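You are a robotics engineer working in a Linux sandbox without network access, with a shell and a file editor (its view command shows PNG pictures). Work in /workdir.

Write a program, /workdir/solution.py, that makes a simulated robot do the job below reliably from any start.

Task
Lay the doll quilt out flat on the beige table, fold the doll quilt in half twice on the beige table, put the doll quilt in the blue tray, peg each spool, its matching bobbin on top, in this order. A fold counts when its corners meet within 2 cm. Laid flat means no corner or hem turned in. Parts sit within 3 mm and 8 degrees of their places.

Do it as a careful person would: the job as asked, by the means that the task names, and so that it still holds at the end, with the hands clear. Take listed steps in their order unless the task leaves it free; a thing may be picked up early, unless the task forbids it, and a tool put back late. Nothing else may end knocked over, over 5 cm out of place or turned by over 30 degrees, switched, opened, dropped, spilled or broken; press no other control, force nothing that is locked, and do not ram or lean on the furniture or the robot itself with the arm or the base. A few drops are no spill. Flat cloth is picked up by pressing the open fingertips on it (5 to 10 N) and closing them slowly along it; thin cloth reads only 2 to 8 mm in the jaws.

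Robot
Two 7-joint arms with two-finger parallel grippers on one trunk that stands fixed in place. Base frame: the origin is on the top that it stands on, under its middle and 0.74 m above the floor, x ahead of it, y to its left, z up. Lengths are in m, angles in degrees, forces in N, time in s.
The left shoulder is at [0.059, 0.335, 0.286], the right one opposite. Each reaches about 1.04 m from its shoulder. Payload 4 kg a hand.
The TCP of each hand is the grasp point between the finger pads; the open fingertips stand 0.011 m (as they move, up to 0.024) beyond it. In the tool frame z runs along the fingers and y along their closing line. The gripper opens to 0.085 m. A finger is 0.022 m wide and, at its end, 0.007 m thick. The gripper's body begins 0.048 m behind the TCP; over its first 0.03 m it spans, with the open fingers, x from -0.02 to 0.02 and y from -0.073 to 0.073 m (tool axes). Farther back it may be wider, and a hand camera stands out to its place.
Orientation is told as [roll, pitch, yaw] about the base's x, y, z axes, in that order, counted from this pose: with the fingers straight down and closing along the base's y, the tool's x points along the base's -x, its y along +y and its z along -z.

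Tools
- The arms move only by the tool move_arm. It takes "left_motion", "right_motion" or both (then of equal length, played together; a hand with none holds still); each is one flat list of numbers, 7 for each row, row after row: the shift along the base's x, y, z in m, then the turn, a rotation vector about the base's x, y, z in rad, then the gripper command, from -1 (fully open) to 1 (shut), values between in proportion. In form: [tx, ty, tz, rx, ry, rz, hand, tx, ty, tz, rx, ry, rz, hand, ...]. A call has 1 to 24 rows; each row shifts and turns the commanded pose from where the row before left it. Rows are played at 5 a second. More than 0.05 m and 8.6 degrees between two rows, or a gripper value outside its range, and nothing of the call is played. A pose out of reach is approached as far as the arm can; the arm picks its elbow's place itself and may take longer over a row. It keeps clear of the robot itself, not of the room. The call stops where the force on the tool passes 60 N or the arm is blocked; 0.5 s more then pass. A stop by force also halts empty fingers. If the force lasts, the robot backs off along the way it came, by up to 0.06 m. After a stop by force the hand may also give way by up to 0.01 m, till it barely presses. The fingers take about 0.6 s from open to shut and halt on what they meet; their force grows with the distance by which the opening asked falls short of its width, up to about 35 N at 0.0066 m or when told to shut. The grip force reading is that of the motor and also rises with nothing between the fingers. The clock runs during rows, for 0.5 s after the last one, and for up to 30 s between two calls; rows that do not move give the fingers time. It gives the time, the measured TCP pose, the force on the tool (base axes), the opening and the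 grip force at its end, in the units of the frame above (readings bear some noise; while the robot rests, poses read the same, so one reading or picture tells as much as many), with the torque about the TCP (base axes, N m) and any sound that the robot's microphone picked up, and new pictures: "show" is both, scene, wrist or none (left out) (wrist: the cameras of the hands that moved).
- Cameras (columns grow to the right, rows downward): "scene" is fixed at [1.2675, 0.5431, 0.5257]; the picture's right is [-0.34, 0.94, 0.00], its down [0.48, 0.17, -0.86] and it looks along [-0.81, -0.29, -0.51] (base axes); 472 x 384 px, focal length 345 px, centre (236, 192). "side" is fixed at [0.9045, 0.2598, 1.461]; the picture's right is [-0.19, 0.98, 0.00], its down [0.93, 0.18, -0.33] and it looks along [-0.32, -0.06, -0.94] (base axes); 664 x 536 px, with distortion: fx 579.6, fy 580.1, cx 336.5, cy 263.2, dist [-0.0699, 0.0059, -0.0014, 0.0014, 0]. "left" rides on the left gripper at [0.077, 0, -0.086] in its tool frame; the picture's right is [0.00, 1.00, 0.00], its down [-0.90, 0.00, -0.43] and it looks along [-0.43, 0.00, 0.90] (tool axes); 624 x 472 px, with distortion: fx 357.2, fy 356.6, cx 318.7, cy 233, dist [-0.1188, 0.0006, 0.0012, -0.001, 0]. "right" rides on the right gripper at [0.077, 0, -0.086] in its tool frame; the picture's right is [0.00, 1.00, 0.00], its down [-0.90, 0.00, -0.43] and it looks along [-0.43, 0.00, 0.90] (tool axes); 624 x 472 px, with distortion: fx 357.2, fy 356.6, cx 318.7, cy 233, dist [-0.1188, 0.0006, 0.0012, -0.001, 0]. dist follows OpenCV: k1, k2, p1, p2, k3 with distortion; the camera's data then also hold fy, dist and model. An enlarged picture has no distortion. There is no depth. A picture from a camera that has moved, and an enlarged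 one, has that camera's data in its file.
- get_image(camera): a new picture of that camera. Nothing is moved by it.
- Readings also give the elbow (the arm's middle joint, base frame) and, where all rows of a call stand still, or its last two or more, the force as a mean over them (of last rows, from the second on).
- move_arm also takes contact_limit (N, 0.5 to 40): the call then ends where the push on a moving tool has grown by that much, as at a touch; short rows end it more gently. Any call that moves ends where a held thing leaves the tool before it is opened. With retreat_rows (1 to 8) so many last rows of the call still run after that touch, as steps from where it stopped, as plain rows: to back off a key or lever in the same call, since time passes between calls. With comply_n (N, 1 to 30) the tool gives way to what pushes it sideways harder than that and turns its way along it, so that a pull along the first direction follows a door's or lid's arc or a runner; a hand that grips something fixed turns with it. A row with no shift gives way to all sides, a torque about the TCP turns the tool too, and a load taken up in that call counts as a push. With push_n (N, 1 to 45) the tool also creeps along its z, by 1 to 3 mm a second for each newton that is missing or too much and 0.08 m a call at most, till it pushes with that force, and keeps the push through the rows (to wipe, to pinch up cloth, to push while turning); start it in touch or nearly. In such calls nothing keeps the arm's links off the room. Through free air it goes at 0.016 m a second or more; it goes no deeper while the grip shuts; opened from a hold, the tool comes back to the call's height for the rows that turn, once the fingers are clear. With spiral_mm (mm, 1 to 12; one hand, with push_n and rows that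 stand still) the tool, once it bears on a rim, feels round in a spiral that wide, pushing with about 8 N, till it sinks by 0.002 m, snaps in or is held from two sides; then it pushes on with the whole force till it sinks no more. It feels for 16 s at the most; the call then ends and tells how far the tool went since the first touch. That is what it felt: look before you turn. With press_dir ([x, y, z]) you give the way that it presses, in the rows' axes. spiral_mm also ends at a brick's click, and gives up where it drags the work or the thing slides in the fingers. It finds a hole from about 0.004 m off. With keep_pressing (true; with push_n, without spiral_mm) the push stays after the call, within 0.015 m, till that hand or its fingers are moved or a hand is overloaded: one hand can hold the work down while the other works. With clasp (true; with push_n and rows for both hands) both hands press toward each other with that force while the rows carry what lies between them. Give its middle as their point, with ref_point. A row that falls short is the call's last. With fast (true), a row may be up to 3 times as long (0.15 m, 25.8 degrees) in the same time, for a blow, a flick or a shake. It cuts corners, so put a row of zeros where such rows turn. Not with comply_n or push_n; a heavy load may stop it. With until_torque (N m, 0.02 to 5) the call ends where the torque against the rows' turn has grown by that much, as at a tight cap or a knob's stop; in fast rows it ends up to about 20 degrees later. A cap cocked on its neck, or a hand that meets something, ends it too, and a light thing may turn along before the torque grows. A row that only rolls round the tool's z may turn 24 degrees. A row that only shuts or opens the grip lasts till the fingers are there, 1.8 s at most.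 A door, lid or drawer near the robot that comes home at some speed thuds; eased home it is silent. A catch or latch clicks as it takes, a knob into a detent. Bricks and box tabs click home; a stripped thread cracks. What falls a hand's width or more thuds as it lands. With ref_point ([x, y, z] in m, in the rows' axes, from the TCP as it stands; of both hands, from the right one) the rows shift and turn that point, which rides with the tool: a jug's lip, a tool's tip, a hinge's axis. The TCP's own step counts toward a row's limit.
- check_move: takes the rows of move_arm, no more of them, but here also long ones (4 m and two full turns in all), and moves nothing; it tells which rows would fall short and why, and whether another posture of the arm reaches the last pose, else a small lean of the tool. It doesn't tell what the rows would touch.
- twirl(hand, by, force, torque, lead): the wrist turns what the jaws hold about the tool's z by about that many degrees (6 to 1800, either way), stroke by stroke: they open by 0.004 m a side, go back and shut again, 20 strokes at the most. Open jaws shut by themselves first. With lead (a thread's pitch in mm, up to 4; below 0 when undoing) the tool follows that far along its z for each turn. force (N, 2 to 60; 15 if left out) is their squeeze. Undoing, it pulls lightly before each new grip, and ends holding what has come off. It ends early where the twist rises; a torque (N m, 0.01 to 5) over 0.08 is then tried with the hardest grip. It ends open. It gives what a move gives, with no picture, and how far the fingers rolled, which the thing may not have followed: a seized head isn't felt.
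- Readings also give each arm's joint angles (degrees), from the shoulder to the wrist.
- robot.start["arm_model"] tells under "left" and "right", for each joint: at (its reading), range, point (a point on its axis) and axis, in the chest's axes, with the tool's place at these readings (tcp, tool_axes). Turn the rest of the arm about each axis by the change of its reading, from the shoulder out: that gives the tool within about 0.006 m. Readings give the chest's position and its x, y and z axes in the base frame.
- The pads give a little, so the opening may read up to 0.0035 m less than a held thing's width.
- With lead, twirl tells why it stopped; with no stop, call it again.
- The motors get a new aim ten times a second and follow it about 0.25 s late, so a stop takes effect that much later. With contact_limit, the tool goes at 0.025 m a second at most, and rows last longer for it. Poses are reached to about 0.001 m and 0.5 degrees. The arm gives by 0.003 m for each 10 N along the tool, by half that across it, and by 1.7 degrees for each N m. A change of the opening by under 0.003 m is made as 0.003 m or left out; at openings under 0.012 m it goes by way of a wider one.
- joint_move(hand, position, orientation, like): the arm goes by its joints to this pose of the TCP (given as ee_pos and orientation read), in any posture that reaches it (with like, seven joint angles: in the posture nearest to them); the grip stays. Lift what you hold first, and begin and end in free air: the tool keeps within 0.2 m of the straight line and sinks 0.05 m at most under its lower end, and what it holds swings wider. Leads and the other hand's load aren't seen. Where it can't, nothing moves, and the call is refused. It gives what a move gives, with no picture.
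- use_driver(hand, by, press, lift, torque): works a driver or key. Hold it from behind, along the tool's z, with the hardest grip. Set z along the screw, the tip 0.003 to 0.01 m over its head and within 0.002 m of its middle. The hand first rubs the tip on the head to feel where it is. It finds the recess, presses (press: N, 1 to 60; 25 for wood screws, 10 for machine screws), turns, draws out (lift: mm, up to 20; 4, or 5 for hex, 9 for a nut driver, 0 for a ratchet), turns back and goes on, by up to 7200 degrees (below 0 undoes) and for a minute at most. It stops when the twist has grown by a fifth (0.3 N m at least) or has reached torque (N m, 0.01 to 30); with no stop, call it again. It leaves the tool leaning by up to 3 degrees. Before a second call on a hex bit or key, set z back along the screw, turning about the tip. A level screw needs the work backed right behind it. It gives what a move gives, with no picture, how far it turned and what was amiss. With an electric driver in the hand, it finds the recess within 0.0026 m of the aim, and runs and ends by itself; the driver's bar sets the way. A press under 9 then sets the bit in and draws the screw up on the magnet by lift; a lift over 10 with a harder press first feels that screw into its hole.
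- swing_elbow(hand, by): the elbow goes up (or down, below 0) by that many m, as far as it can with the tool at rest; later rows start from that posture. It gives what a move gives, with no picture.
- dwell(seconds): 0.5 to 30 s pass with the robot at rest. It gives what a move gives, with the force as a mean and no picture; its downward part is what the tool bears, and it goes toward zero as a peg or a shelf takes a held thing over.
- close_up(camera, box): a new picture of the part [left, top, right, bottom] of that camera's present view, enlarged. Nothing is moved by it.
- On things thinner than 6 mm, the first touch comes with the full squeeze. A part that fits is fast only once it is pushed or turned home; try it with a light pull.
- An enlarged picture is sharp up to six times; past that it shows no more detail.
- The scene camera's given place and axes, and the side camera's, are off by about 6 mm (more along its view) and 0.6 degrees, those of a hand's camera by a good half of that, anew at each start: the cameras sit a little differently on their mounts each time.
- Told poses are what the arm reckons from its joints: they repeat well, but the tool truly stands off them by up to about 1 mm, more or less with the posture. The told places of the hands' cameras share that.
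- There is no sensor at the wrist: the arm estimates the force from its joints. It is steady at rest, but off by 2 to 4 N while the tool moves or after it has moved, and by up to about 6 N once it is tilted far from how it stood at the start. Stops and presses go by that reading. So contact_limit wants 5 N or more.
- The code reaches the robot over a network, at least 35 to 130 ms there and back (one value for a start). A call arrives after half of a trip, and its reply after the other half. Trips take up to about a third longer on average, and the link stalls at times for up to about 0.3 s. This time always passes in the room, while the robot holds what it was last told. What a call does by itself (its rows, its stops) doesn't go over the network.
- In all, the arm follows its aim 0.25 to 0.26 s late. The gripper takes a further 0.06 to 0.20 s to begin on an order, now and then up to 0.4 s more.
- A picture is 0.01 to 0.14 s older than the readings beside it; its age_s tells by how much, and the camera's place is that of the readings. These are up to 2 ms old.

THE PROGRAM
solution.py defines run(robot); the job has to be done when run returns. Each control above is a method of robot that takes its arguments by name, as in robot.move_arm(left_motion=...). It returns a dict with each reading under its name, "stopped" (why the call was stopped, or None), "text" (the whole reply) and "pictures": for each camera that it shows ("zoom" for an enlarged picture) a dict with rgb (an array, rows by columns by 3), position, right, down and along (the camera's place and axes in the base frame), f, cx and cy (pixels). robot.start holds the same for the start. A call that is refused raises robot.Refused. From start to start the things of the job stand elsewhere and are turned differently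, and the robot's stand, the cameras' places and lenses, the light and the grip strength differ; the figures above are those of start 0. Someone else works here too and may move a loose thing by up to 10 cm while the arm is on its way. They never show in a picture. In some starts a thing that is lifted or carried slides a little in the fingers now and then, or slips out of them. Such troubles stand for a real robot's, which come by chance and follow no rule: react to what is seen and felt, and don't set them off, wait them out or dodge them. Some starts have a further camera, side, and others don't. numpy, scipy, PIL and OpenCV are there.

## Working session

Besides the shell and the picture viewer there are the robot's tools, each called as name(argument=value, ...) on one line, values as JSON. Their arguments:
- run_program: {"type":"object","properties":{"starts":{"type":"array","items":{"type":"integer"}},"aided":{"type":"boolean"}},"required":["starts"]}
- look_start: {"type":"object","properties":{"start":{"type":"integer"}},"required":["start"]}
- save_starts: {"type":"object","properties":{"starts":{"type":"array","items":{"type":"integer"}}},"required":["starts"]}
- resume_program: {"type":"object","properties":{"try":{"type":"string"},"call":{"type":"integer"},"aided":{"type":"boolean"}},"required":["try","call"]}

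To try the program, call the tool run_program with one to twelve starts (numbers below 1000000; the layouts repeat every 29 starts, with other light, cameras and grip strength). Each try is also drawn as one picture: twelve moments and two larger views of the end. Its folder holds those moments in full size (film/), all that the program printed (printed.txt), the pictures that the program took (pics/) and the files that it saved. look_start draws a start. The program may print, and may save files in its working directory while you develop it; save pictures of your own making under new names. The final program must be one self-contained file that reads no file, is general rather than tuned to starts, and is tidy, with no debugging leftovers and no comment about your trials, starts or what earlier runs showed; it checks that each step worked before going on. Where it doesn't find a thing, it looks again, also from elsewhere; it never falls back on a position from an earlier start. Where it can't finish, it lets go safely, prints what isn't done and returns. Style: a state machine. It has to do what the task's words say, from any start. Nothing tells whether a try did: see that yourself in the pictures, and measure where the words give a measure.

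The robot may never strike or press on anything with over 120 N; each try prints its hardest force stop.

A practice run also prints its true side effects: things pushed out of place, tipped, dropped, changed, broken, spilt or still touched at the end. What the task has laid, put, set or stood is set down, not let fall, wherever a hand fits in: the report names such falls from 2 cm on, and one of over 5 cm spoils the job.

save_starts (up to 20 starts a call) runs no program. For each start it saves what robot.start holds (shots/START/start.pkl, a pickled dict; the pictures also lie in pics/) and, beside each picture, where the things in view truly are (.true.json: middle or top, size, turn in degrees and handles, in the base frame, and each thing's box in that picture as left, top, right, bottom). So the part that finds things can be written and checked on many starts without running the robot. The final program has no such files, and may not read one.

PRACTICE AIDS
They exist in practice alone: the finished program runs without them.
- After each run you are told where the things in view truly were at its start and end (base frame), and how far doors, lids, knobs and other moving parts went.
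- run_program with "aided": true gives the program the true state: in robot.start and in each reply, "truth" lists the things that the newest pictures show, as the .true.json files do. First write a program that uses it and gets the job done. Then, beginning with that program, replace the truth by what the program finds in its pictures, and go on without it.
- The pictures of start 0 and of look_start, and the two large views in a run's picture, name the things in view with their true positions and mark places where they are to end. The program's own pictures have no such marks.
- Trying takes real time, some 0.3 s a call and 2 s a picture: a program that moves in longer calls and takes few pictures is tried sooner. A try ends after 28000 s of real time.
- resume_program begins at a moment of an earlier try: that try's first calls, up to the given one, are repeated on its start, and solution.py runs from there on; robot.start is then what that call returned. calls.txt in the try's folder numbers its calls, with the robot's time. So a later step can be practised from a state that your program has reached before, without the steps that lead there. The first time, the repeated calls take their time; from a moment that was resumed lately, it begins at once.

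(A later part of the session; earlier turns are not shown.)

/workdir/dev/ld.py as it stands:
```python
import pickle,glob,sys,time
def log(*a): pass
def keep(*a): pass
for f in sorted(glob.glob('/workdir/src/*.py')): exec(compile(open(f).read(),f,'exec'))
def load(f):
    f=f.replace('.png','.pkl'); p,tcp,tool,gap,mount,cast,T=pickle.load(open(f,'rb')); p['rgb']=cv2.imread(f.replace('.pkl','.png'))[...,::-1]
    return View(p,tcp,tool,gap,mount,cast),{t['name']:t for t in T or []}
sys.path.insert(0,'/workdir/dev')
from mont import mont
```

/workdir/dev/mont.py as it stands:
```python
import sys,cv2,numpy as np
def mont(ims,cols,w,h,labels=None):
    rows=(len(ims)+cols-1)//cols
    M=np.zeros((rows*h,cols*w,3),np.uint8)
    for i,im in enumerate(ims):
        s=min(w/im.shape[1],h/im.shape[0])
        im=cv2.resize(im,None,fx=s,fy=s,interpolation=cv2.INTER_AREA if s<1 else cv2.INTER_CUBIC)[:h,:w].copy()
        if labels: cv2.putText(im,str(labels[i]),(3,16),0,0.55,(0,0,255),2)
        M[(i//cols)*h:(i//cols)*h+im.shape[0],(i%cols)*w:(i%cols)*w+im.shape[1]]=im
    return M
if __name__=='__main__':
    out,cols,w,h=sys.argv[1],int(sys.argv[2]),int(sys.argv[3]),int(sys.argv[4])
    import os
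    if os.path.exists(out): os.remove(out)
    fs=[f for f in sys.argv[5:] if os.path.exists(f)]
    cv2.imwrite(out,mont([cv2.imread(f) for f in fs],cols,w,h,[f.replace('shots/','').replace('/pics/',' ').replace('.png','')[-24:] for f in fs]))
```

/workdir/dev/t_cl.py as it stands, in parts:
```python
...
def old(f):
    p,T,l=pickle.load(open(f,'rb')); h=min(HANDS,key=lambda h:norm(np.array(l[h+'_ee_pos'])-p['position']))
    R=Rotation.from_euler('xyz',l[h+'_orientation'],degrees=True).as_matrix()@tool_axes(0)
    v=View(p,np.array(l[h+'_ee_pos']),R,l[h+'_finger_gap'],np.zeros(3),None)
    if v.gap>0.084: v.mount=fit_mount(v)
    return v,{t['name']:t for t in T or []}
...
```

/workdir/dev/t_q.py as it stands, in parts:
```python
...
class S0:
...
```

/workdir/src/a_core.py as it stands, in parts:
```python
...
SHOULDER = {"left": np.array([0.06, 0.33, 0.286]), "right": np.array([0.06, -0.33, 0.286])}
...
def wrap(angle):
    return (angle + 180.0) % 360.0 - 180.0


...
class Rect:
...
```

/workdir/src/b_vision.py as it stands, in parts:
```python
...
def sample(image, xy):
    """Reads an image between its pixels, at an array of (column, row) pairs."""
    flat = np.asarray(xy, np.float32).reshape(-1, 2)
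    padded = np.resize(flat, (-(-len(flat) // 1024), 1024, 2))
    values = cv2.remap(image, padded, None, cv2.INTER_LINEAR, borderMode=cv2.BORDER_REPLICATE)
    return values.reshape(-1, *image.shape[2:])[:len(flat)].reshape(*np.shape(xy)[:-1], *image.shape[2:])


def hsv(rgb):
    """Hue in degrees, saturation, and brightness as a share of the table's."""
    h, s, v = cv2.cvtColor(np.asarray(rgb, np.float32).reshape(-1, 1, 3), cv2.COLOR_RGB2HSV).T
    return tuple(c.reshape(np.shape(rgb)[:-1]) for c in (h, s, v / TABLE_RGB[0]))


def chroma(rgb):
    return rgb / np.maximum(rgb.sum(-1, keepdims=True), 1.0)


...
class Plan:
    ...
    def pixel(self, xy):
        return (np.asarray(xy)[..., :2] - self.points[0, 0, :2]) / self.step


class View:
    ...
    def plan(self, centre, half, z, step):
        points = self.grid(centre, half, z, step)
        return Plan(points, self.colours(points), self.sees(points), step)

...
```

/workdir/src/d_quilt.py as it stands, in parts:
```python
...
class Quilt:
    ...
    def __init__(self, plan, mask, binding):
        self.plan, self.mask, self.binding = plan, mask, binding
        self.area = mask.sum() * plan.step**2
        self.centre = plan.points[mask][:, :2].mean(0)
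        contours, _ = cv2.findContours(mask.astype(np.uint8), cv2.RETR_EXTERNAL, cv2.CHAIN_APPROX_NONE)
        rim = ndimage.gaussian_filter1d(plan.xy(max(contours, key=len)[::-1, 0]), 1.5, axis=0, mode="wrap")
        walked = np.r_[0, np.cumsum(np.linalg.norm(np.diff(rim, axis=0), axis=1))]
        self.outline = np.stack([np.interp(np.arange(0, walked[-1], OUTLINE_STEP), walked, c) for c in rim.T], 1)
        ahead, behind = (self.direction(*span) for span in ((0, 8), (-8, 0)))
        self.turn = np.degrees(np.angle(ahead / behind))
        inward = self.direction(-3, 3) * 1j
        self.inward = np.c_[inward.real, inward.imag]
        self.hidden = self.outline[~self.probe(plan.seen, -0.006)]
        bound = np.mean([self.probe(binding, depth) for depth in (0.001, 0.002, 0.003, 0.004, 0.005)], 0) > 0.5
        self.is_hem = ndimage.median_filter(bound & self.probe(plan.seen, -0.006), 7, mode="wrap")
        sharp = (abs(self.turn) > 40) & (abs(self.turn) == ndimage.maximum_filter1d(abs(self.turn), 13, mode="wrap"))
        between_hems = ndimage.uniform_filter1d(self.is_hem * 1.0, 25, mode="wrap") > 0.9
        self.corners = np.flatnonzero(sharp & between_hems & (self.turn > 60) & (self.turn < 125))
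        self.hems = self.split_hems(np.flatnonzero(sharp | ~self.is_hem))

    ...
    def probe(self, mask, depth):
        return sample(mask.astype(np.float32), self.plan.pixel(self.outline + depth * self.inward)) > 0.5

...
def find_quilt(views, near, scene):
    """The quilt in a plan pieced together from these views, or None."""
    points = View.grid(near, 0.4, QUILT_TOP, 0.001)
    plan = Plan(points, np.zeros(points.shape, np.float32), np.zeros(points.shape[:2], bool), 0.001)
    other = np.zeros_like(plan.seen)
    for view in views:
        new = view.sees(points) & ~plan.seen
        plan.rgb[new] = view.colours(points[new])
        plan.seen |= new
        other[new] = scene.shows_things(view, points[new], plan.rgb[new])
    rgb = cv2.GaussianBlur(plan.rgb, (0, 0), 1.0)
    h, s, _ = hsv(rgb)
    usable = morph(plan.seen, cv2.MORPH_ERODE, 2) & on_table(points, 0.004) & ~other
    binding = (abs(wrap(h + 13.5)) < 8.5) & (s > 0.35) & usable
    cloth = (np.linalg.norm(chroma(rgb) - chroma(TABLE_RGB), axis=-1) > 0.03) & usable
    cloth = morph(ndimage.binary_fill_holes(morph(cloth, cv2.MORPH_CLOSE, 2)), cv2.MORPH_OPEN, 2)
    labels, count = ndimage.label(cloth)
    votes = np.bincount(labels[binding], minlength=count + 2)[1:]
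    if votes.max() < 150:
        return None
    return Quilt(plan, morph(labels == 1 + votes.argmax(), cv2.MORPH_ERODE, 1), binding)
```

View /workdir/view/a.png

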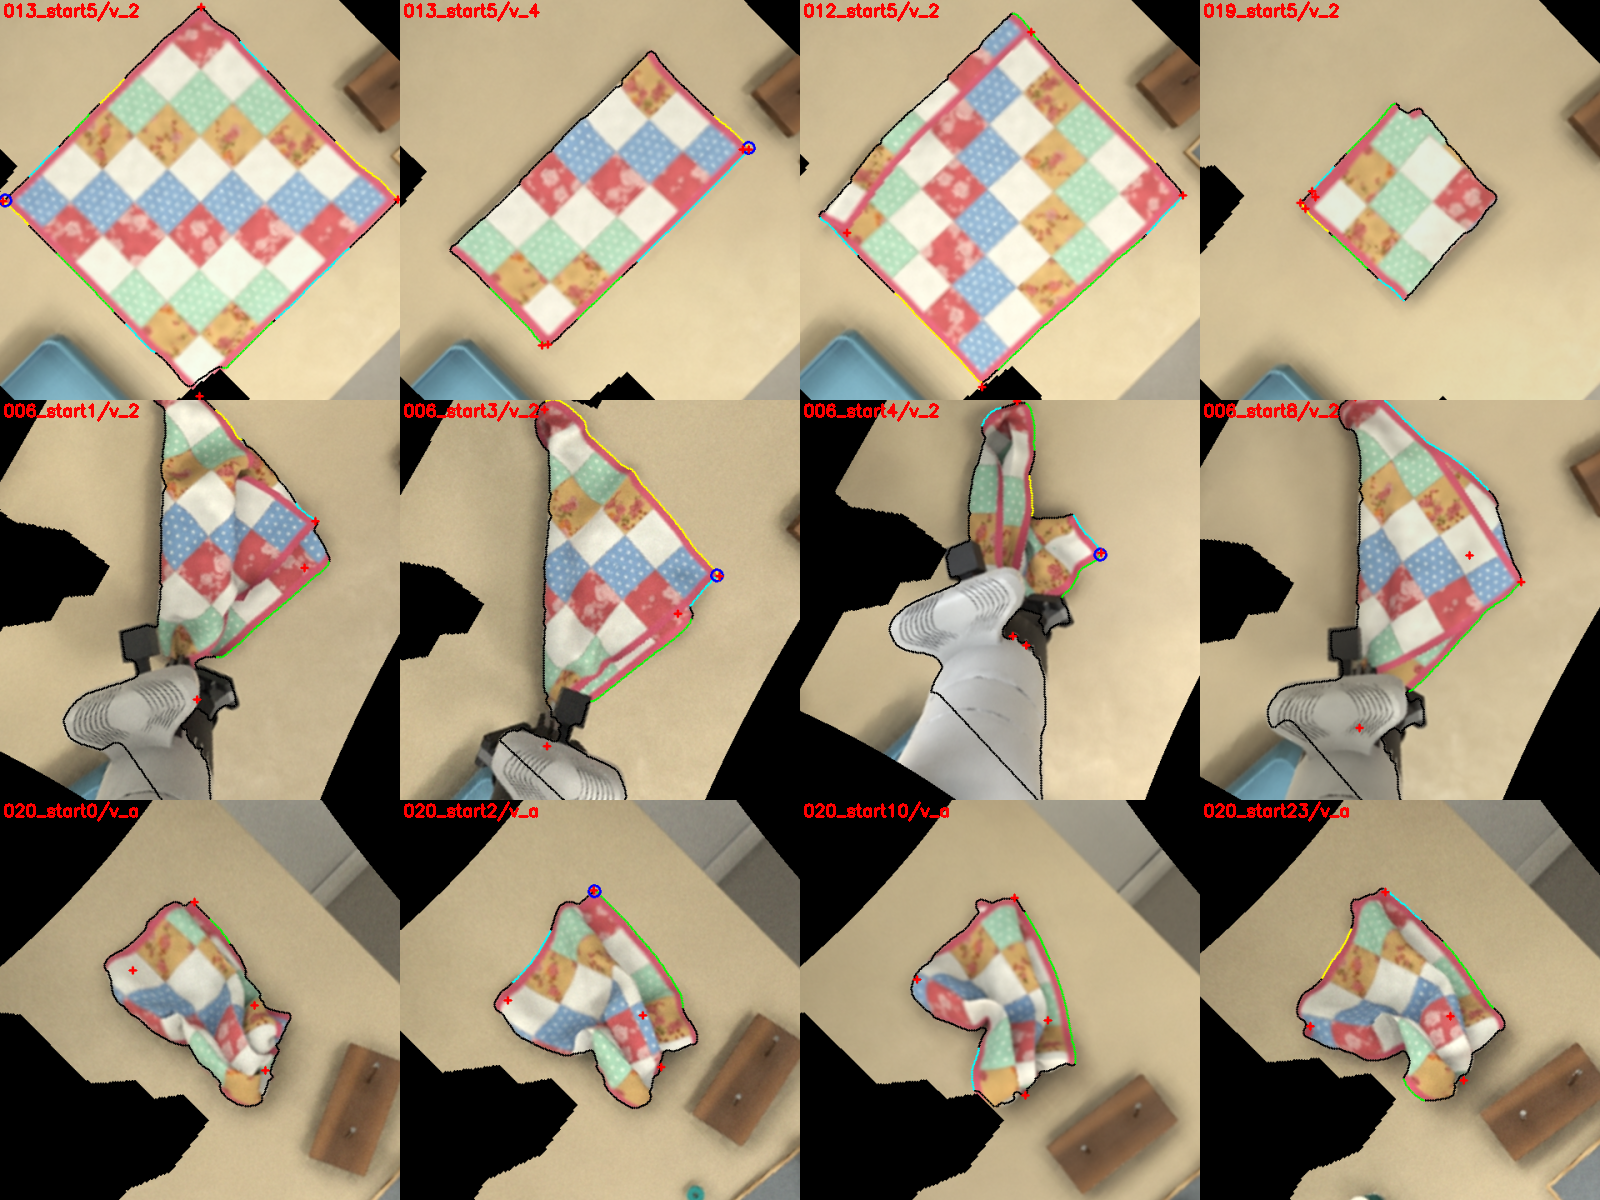

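```bash
cd /workdir; mv src/d_parts.py src/e_parts.py; mkdir -p bak; cat > dev/t_q2.py <<'E'
exec(open('dev/t_q.py').read().split("if __name__")[0])
np.set_printoptions(linewidth=200,suppress=True)
for f in sys.argv[1:]:
    v,T=old(f); c=np.array(T['doll quilt']['centre'][:2]); q=find_quilt([v],c,S0(T))
    rgb=cv2.GaussianBlur(q.plan.rgb,(0,0),1.0)
    prof=np.array([sample(rgb,q.plan.pixel(q.outline+d*q.inward)) for d in np.arange(-3,12)*0.001])
    h,s,val=hsv(prof); h=wrap(h)
    print(f); print(' h med',np.median(h,1).round(0)); print(' h 90 ',np.percentile(h,90,axis=1).round(0)); print(' s med',np.median(s,1).round(2)); print(' min hue pct',np.percentile(np.where(s>0.3,h,99)[3:11].min(0),[1,5,25,50,75,95,99]).round(1))
E
python3 dev/t_q2.py runs/013_start5/v_2.pkl runs/020_start{0,2,10,23,7,13}/v_a.pkl; python3 - <<'E'
import os; os.chdir('/workdir')
exec(open('dev/t_q.py').read().split("if __name__")[0])
ims=[]
for f in ['runs/013_start5/v_2.pkl','runs/020_start0/v_a.pkl','runs/020_start23/v_a.pkl','runs/020_start10/v_a.pkl']:
    v,T=old(f); c=np.array(T['doll quilt']['centre'][:2]); P=v.plan(c,0.24 if '013' in f else 0.15,0.003,0.001)
    rgb=cv2.GaussianBlur(P.rgb,(0,0),1); ch=chroma(rgb); h,s,_=hsv(rgb)
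    ims.append(P.rgb[::-1,:,::-1].clip(0,255).astype(np.uint8))
    pk=(ch[...,2]-ch[...,1])*(s>0.3)*(ch[...,0]>0.4)
    ims.append(cv2.applyColorMap((np.clip((pk+0.01)/0.08,0,1)*255).astype(np.uint8),cv2.COLORMAP_JET)[::-1])
cv2.imwrite('view/a.png',mont([ims[i] for i in(0,2,4,6,1,3,5,7)],4,400,400))
E
```

```text
Traceback (most recent call last):
  File "/workdir/dev/t_q2.py", line 1, in <module>
    exec(open('dev/t_q.py').read().split("if __name__")[0])
    ~~~~^^^^^^^^^^^^^^^^^^^^^^^^^^^^^^^^^^^^^^^^^^^^^^^^^^^
  File "<string>", line 1
    exec(open('dev/t_cl.py').read().split("
                                          ^
SyntaxError: unterminated string literal (detected at line 1)
Traceback (most recent call last):
  File "<stdin>", line 2, in <module>
  File "<string>", line 1
    exec(open('dev/t_cl.py').read().split("
                                          ^
SyntaxError: unterminated string literal (detected at line 1)
```

View /workdir/view/a.png

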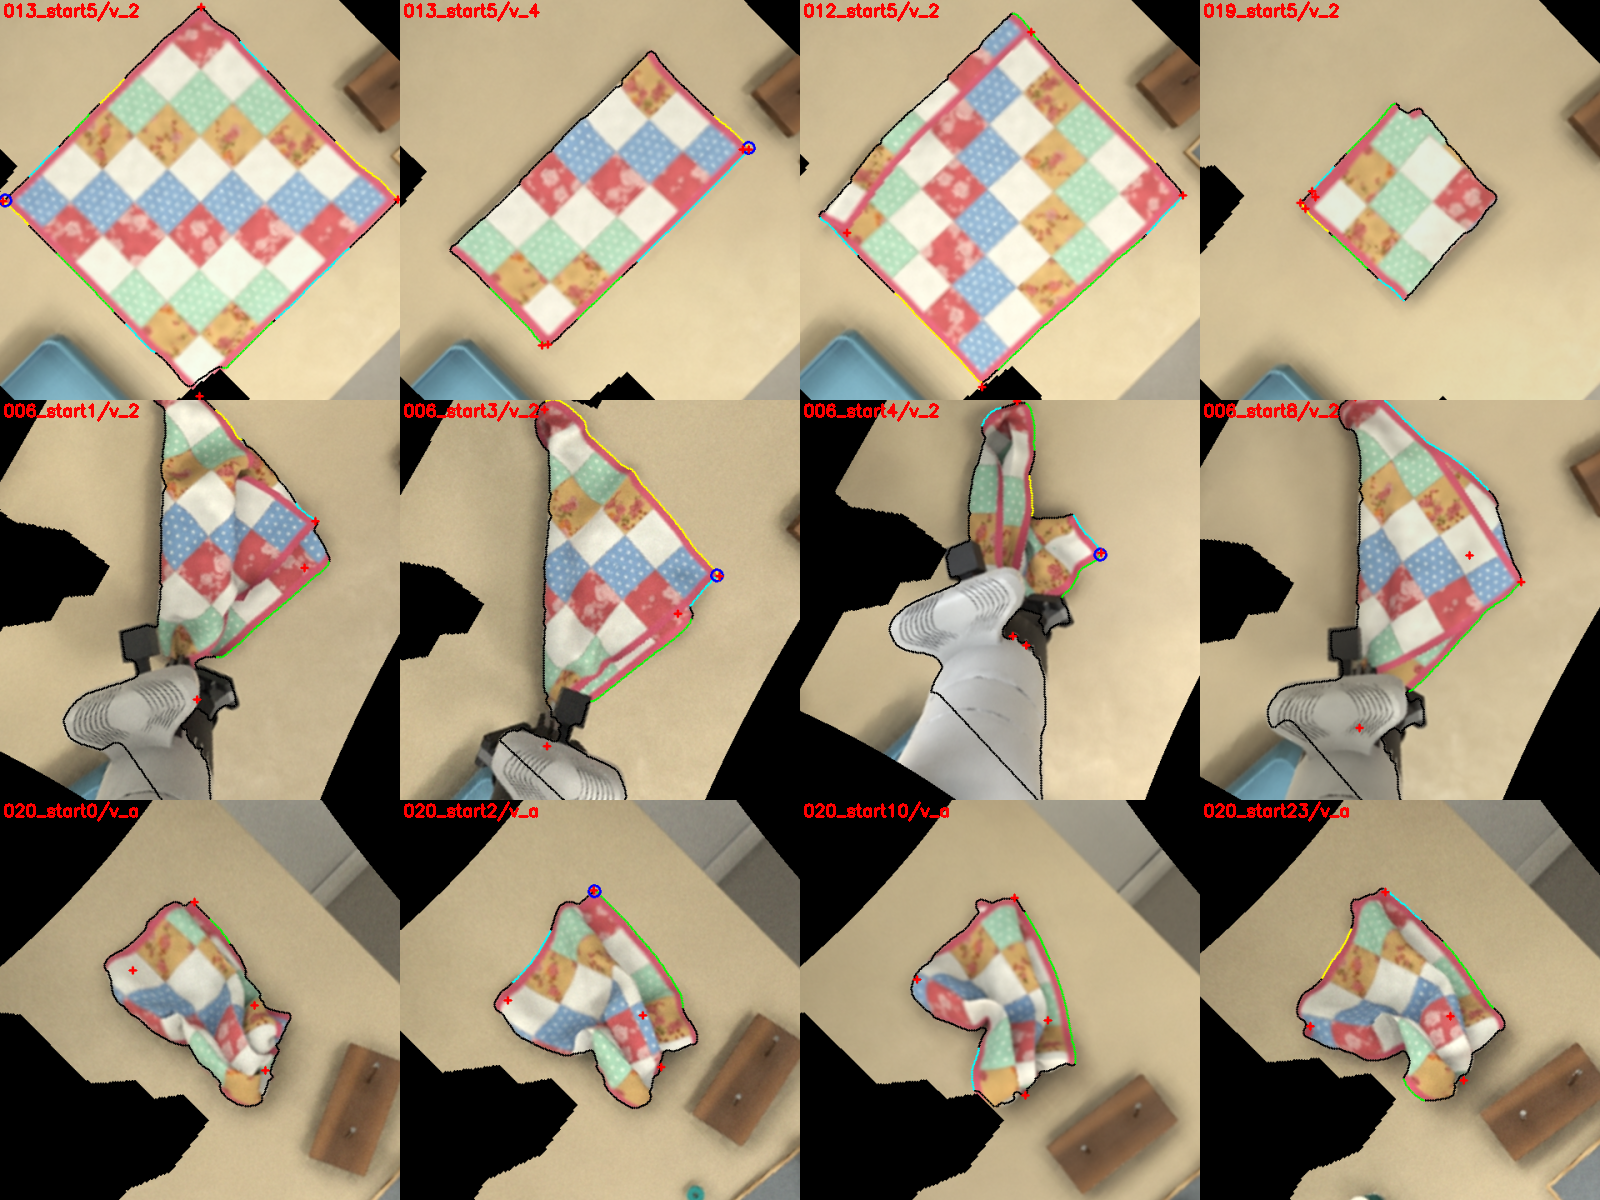

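```bash
cd /workdir; python3 - <<'E'
a=open('dev/t_cl.py').read().split("if __name__")[0]
b=open('dev/t_q.py').read().split("\n",1)[1]
lib,main=b.split("if __name__=='__main__':\n")
open('dev/lq.py','w').write(a+lib)
open('dev/t_q.py','w').write("exec(open('dev/lq.py').read())\nif 1:\n"+main)
s=open('dev/t_q2.py').read().split("\n",1)[1]
open('dev/t_q2.py','w').write("exec(open('dev/lq.py').read())\n"+s)
E
python3 dev/t_q2.py runs/013_start5/v_2.pkl runs/020_start{0,2,10,23,7,13}/v_a.pkl; python3 - <<'E'
import os; os.chdir('/workdir')
exec(open('dev/lq.py').read())
ims=[]
for f in ['runs/013_start5/v_2.pkl','runs/020_start0/v_a.pkl','runs/020_start23/v_a.pkl','runs/020_start10/v_a.pkl']:
    v,T=old(f); c=np.array(T['doll quilt']['centre'][:2]); P=v.plan(c,0.24 if '013' in f else 0.15,0.003,0.001)
    rgb=cv2.GaussianBlur(P.rgb,(0,0),1); ch=chroma(rgb); h,s,_=hsv(rgb)
    ims.append(P.rgb[::-1,:,::-1].clip(0,255).astype(np.uint8))
    pk=(ch[...,2]-ch[...,1])*(s>0.3)*(ch[...,0]>0.4)
    ims.append(cv2.applyColorMap((np.clip((pk+0.01)/0.08,0,1)*255).astype(np.uint8),cv2.COLORMAP_JET)[::-1])
cv2.imwrite('view/a.png',mont([ims[i] for i in(0,2,4,6,1,3,5,7)],4,360,360))
E
```

```text
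runs/013_start5/v_2.pkl
 h med [36. 30. 22. 13.  5. -2. -6. -8. -9. -9. -7. -5. -1.  6. 14.]
 h 90  [37. 32. 25. 16.  7.  0. -5. -7. -7. -6. -3.  3. 11. 26. 48.]
 s med [0.28 0.3  0.32 0.35 0.38 0.43 0.49 0.52 0.52 0.51 0.47 0.4  0.32 0.25 0.19]
 min hue pct [-15.4 -13.1  -9.5  -8.9  -8.3  -6.9  99. ]
runs/020_start0/v_a.pkl
 h med [37. 32. 24. 16.  9.  3.  2.  3.  2.  3.  9. 17. 27. 35. 36.]
 h 90  [ 43.  48.  62.  84. 100. 109. 116. 120. 122. 120. 118. 118. 119. 120. 120.]
 s med [0.29 0.3  0.33 0.36 0.39 0.42 0.46 0.46 0.45 0.4  0.34 0.27 0.23 0.2  0.2 ]
 min hue pct [-20.7 -13.6  -7.6   2.   99.   99.   99. ]
runs/020_start2/v_a.pkl
 h med [37. 31. 23. 14.  5. -1. -4. -5. -4. -3.  3. 10. 23. 29. 35.]
 h 90  [ 41.  41.  43.  45.  46.  47.  47.  49.  53.  53.  60.  94. 106. 115. 121.]
 s med [0.29 0.31 0.33 0.37 0.4  0.45 0.48 0.49 0.48 0.47 0.42 0.34 0.26 0.23 0.22]
 min hue pct [-9.8 -9.5 -8.7 -4.7 13.5 99.  99. ]
runs/020_start10/v_a.pkl
 h med [35. 29. 22. 13.  5. -1. -4. -6. -7. -5. -3.  2.  7. 15. 23.]
 h 90  [40. 41. 43. 45. 43. 39. 38. 37. 40. 42. 45. 46. 48. 56. 82.]
 s med [0.29 0.31 0.33 0.37 0.4  0.44 0.48 0.5  0.5  0.48 0.44 0.36 0.29 0.24 0.22]
 min hue pct [-152.8   -9.2   -8.3   -6.4   10.    99.    99. ]
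runs/020_start23/v_a.pkl
 h med [37. 31. 23. 14.  5. -2. -5. -7. -7. -6. -3.  1.  8. 19. 29.]
 h 90  [39. 39. 41. 45. 41. 40. 41. 41. 41. 42. 41. 44. 51. 55. 61.]
 s med [0.3  0.31 0.33 0.37 0.41 0.46 0.51 0.53 0.52 0.49 0.46 0.39 0.31 0.26 0.21]
 min hue pct [-13.   -9.4  -8.6  -7.   10.1  99.   99. ]
runs/020_start7/v_a.pkl
 h med [36. 30. 22. 14.  6. -1. -4. -5. -4. -2.  0.  4.  8. 22. 32.]
 h 90  [ 42.  43.  45.  56.  65.  51.  52.  53.  55.  56.  69.  83.  93. 105. 114.]
 s med [0.29 0.31 0.33 0.37 0.4  0.44 0.48 0.49 0.48 0.48 0.44 0.37 0.31 0.27 0.25]
 min hue pct [-9.4 -8.8 -7.9 -4.  36.7 99.  99. ]
runs/020_start13/v_a.pkl
 h med [35. 30. 23. 15.  7.  1. -3. -4. -4. -1.  1.  3.  8. 16. 25.]
 h 90  [ 42.  47.  58.  79.  97.  88.  95. 100.  93.  94.  99.  98. 102. 101. 105.]
 s med [0.3  0.31 0.33 0.36 0.4  0.43 0.47 0.47 0.47 0.45 0.41 0.35 0.29 0.25 0.22]
 min hue pct [-149.1  -12.2   -8.3    1.    99.    99.    99. ]
```

View /workdir/view/a.png

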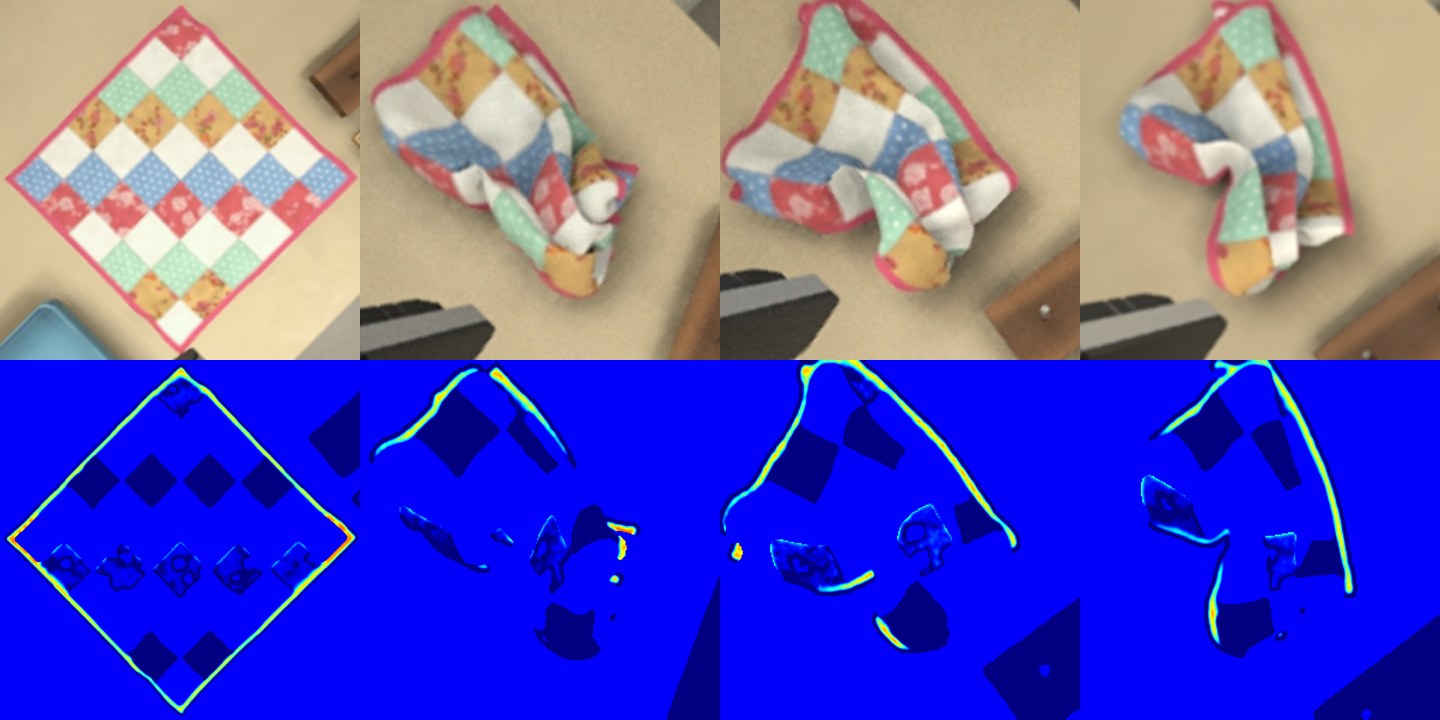

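```bash
cd /workdir; python3 - <<'E'
s=open('src/d_quilt.py').read()
s=s.replace("bound = np.mean([self.probe(binding, depth) for depth in (0.001, 0.002, 0.003, 0.004, 0.005)], 0) > 0.5","bound = np.sum([self.probe(binding, depth) for depth in np.arange(0.001, 0.0075, 0.001)], 0) > 1")
s=s.replace("binding = (abs(wrap(h + 13.5)) < 8.5) & (s > 0.35) & usable","binding = (abs(wrap(h + 13)) < 9.5) & (s > 0.38) & usable")
s=s.replace("cv2.MORPH_ERODE, 1), binding)","cv2.MORPH_ERODE, 2), binding)")
s=s.replace("self.probe(plan.seen, -0.006)","self.probe(plan.seen, -0.007)")
open('src/d_quilt.py','w').write(s)
E
python3 dev/t_q.py runs/013_start5/v_{2,4}.pkl runs/012_start5/v_2.pkl runs/019_start5/v_2.pkl runs/005_start{1,3,4,8}/v_laid.pkl runs/020_start{0,2,10,23}/v_a.pkl
```

```text
runs/013_start5/v_2.pkl 0.24 area 0.972 flat False box [0.3362 0.333 ] 45.0 hidden 25 [(0.29, '-C'), (0.33, 'CC'), (0.328, 'CC'), (0.312, 'C-')]
runs/013_start5/v_4.pkl 0.35 area 0.493 flat False box [0.3394 0.167 ] 44.7 hidden 0 [(0.336, 'CC'), (0.164, 'C-'), (0.164, '-C')]
runs/012_start5/v_2.pkl 0.25 area 0.869 flat False box [0.3371 0.3009] 44.0 hidden 10 [(0.31, '-C'), (0.298, 'C-'), (0.28, '--')]
runs/019_start5/v_2.pkl 0.24 area 0.256 flat False box [0.1813 0.1702] 46.7 hidden 0 [(0.162, '-C'), (0.168, 'C-')]
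runs/005_start1/v_laid.pkl 0.23 area 0.587 flat False box [0.5828 0.2243] 86.7 hidden 55 [(0.098, '--'), (0.104, '--'), (0.248, '-C'), (0.052, 'C-')]
runs/005_start3/v_laid.pkl 0.26 area 0.514 flat False box [0.4555 0.2151] 77.1 hidden 0 [(0.1, '--'), (0.178, '--'), (0.04, '--'), (0.074, '--')]
runs/005_start4/v_laid.pkl 0.22 area 0.473 flat False box [0.1749 0.5917] 12.5 hidden 46 [(0.194, '--'), (0.048, '--')]
runs/005_start8/v_laid.pkl 0.22 area 0.591 flat False box [0.1711 0.6012] 9.0 hidden 76 [(0.142, 'C-'), (0.098, '--'), (0.036, '-C'), (0.056, '--'), (0.08, '-C')]
runs/020_start0/v_a.pkl 0.25 area 0.25 flat False box [0.1458 0.2491] 44.4 hidden 0 [(0.08, '--'), (0.108, '--')]
runs/020_start2/v_a.pkl 0.28 area 0.293 flat False box [0.1909 0.2282] 50.8 hidden 0 [(0.184, '-C'), (0.116, '--')]
runs/020_start10/v_a.pkl 0.25 area 0.245 flat False box [0.1646 0.2258] 33.0 hidden 15 [(0.212, '--'), (0.044, '--'), (0.068, '--'), (0.038, '--'), (0.056, '--')]
runs/020_start23/v_a.pkl 0.25 area 0.301 flat False box [0.1984 0.2294] 61.5 hidden 0 [(0.22, '-C'), (0.04, 'CC'), (0.146, 'C-'), (0.046, '--'), (0.036, '--')]
```

View /workdir/view/a.png

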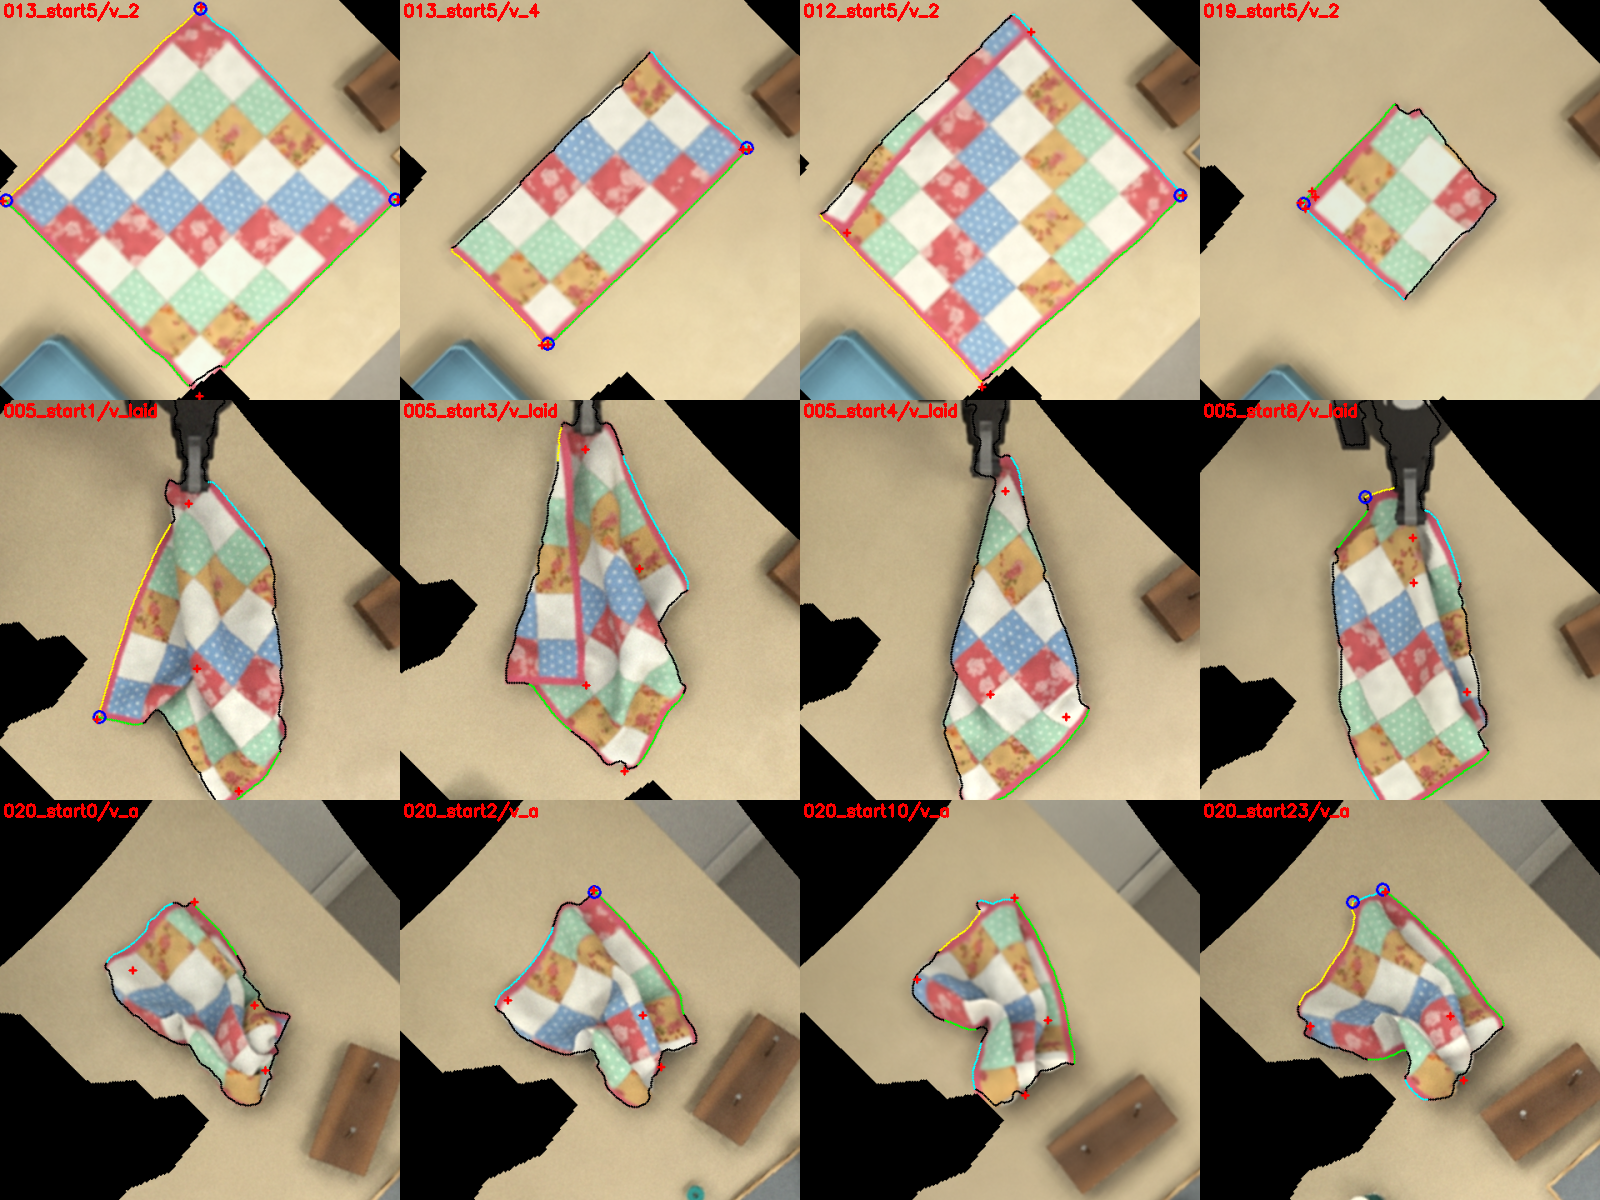

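```bash
cd /workdir; cat > dev/t_m.py <<'E'
exec(open('dev/ld.py').read())
import json,os
ims=[]
for s in range(29):
    T={}
    for f in glob.glob(f'shots/{s}/pics/*.true.json'):
        T.update({t['name']:t for t in json.load(open(f))['things']})
    R={n:Rect(np.array(T[n]['centre'][:2]),T[n]['yaw'],tuple(T[n]['size'][:2])) for n in T if 'size' in T[n] and 'centre' in T[n]}
    if s==0: print(list(T))
    im=np.full((300,330,3),255,np.uint8); px=lambda p:(int((p@U+0.15)*300),int((0.4-p@V)*300)-10)
    for n,r in R.items():
        c=[r.centre+np.array(k)*np.array(r.size)/2@r.axes for k in((1,1),(1,-1),(-1,-1),(-1,1))]
        cv2.fillPoly(im,[np.array([px(p) for p in c])],(200,150,50) if 'tray' in n else (30,70,130) if 'stand' in n else (150,150,0) if 'teal' in n else (0,120,255) if 'orange' in n else (180,180,180))
    if 'doll quilt' in T: cv2.polylines(im,[np.array([px(np.array(p[:2])) for p in T['doll quilt']['corners']])],1,(200,0,255),2)
    M=np.array([0.44,0.18]); r=Rect(M,45,(0.335,0.335))
    cv2.polylines(im,[np.array([px(r.centre+np.array(k)*np.array(r.size)/2@r.axes) for k in((1,1),(1,-1),(-1,-1),(-1,1))])],1,(0,150,0),1)
    cv2.rectangle(im,px(U*-0.5+V*0.336),px(U*0.89+V*-0.464),(0,0,0)); cv2.circle(im,px(SHOULDER['left'][:2]),14,(0,0,0))
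    ims.append(im[:270])
cv2.imwrite('view/a.png',mont(ims,6,270,221,list(range(29))))
E
python3 dev/t_m.py
```

```text
['doll quilt', 'beige table', 'basket', 'peg stand', 'teal quilting spool', 'teal bobbin', 'orange quilting spool', 'orange bobbin', 'blue tray']
```

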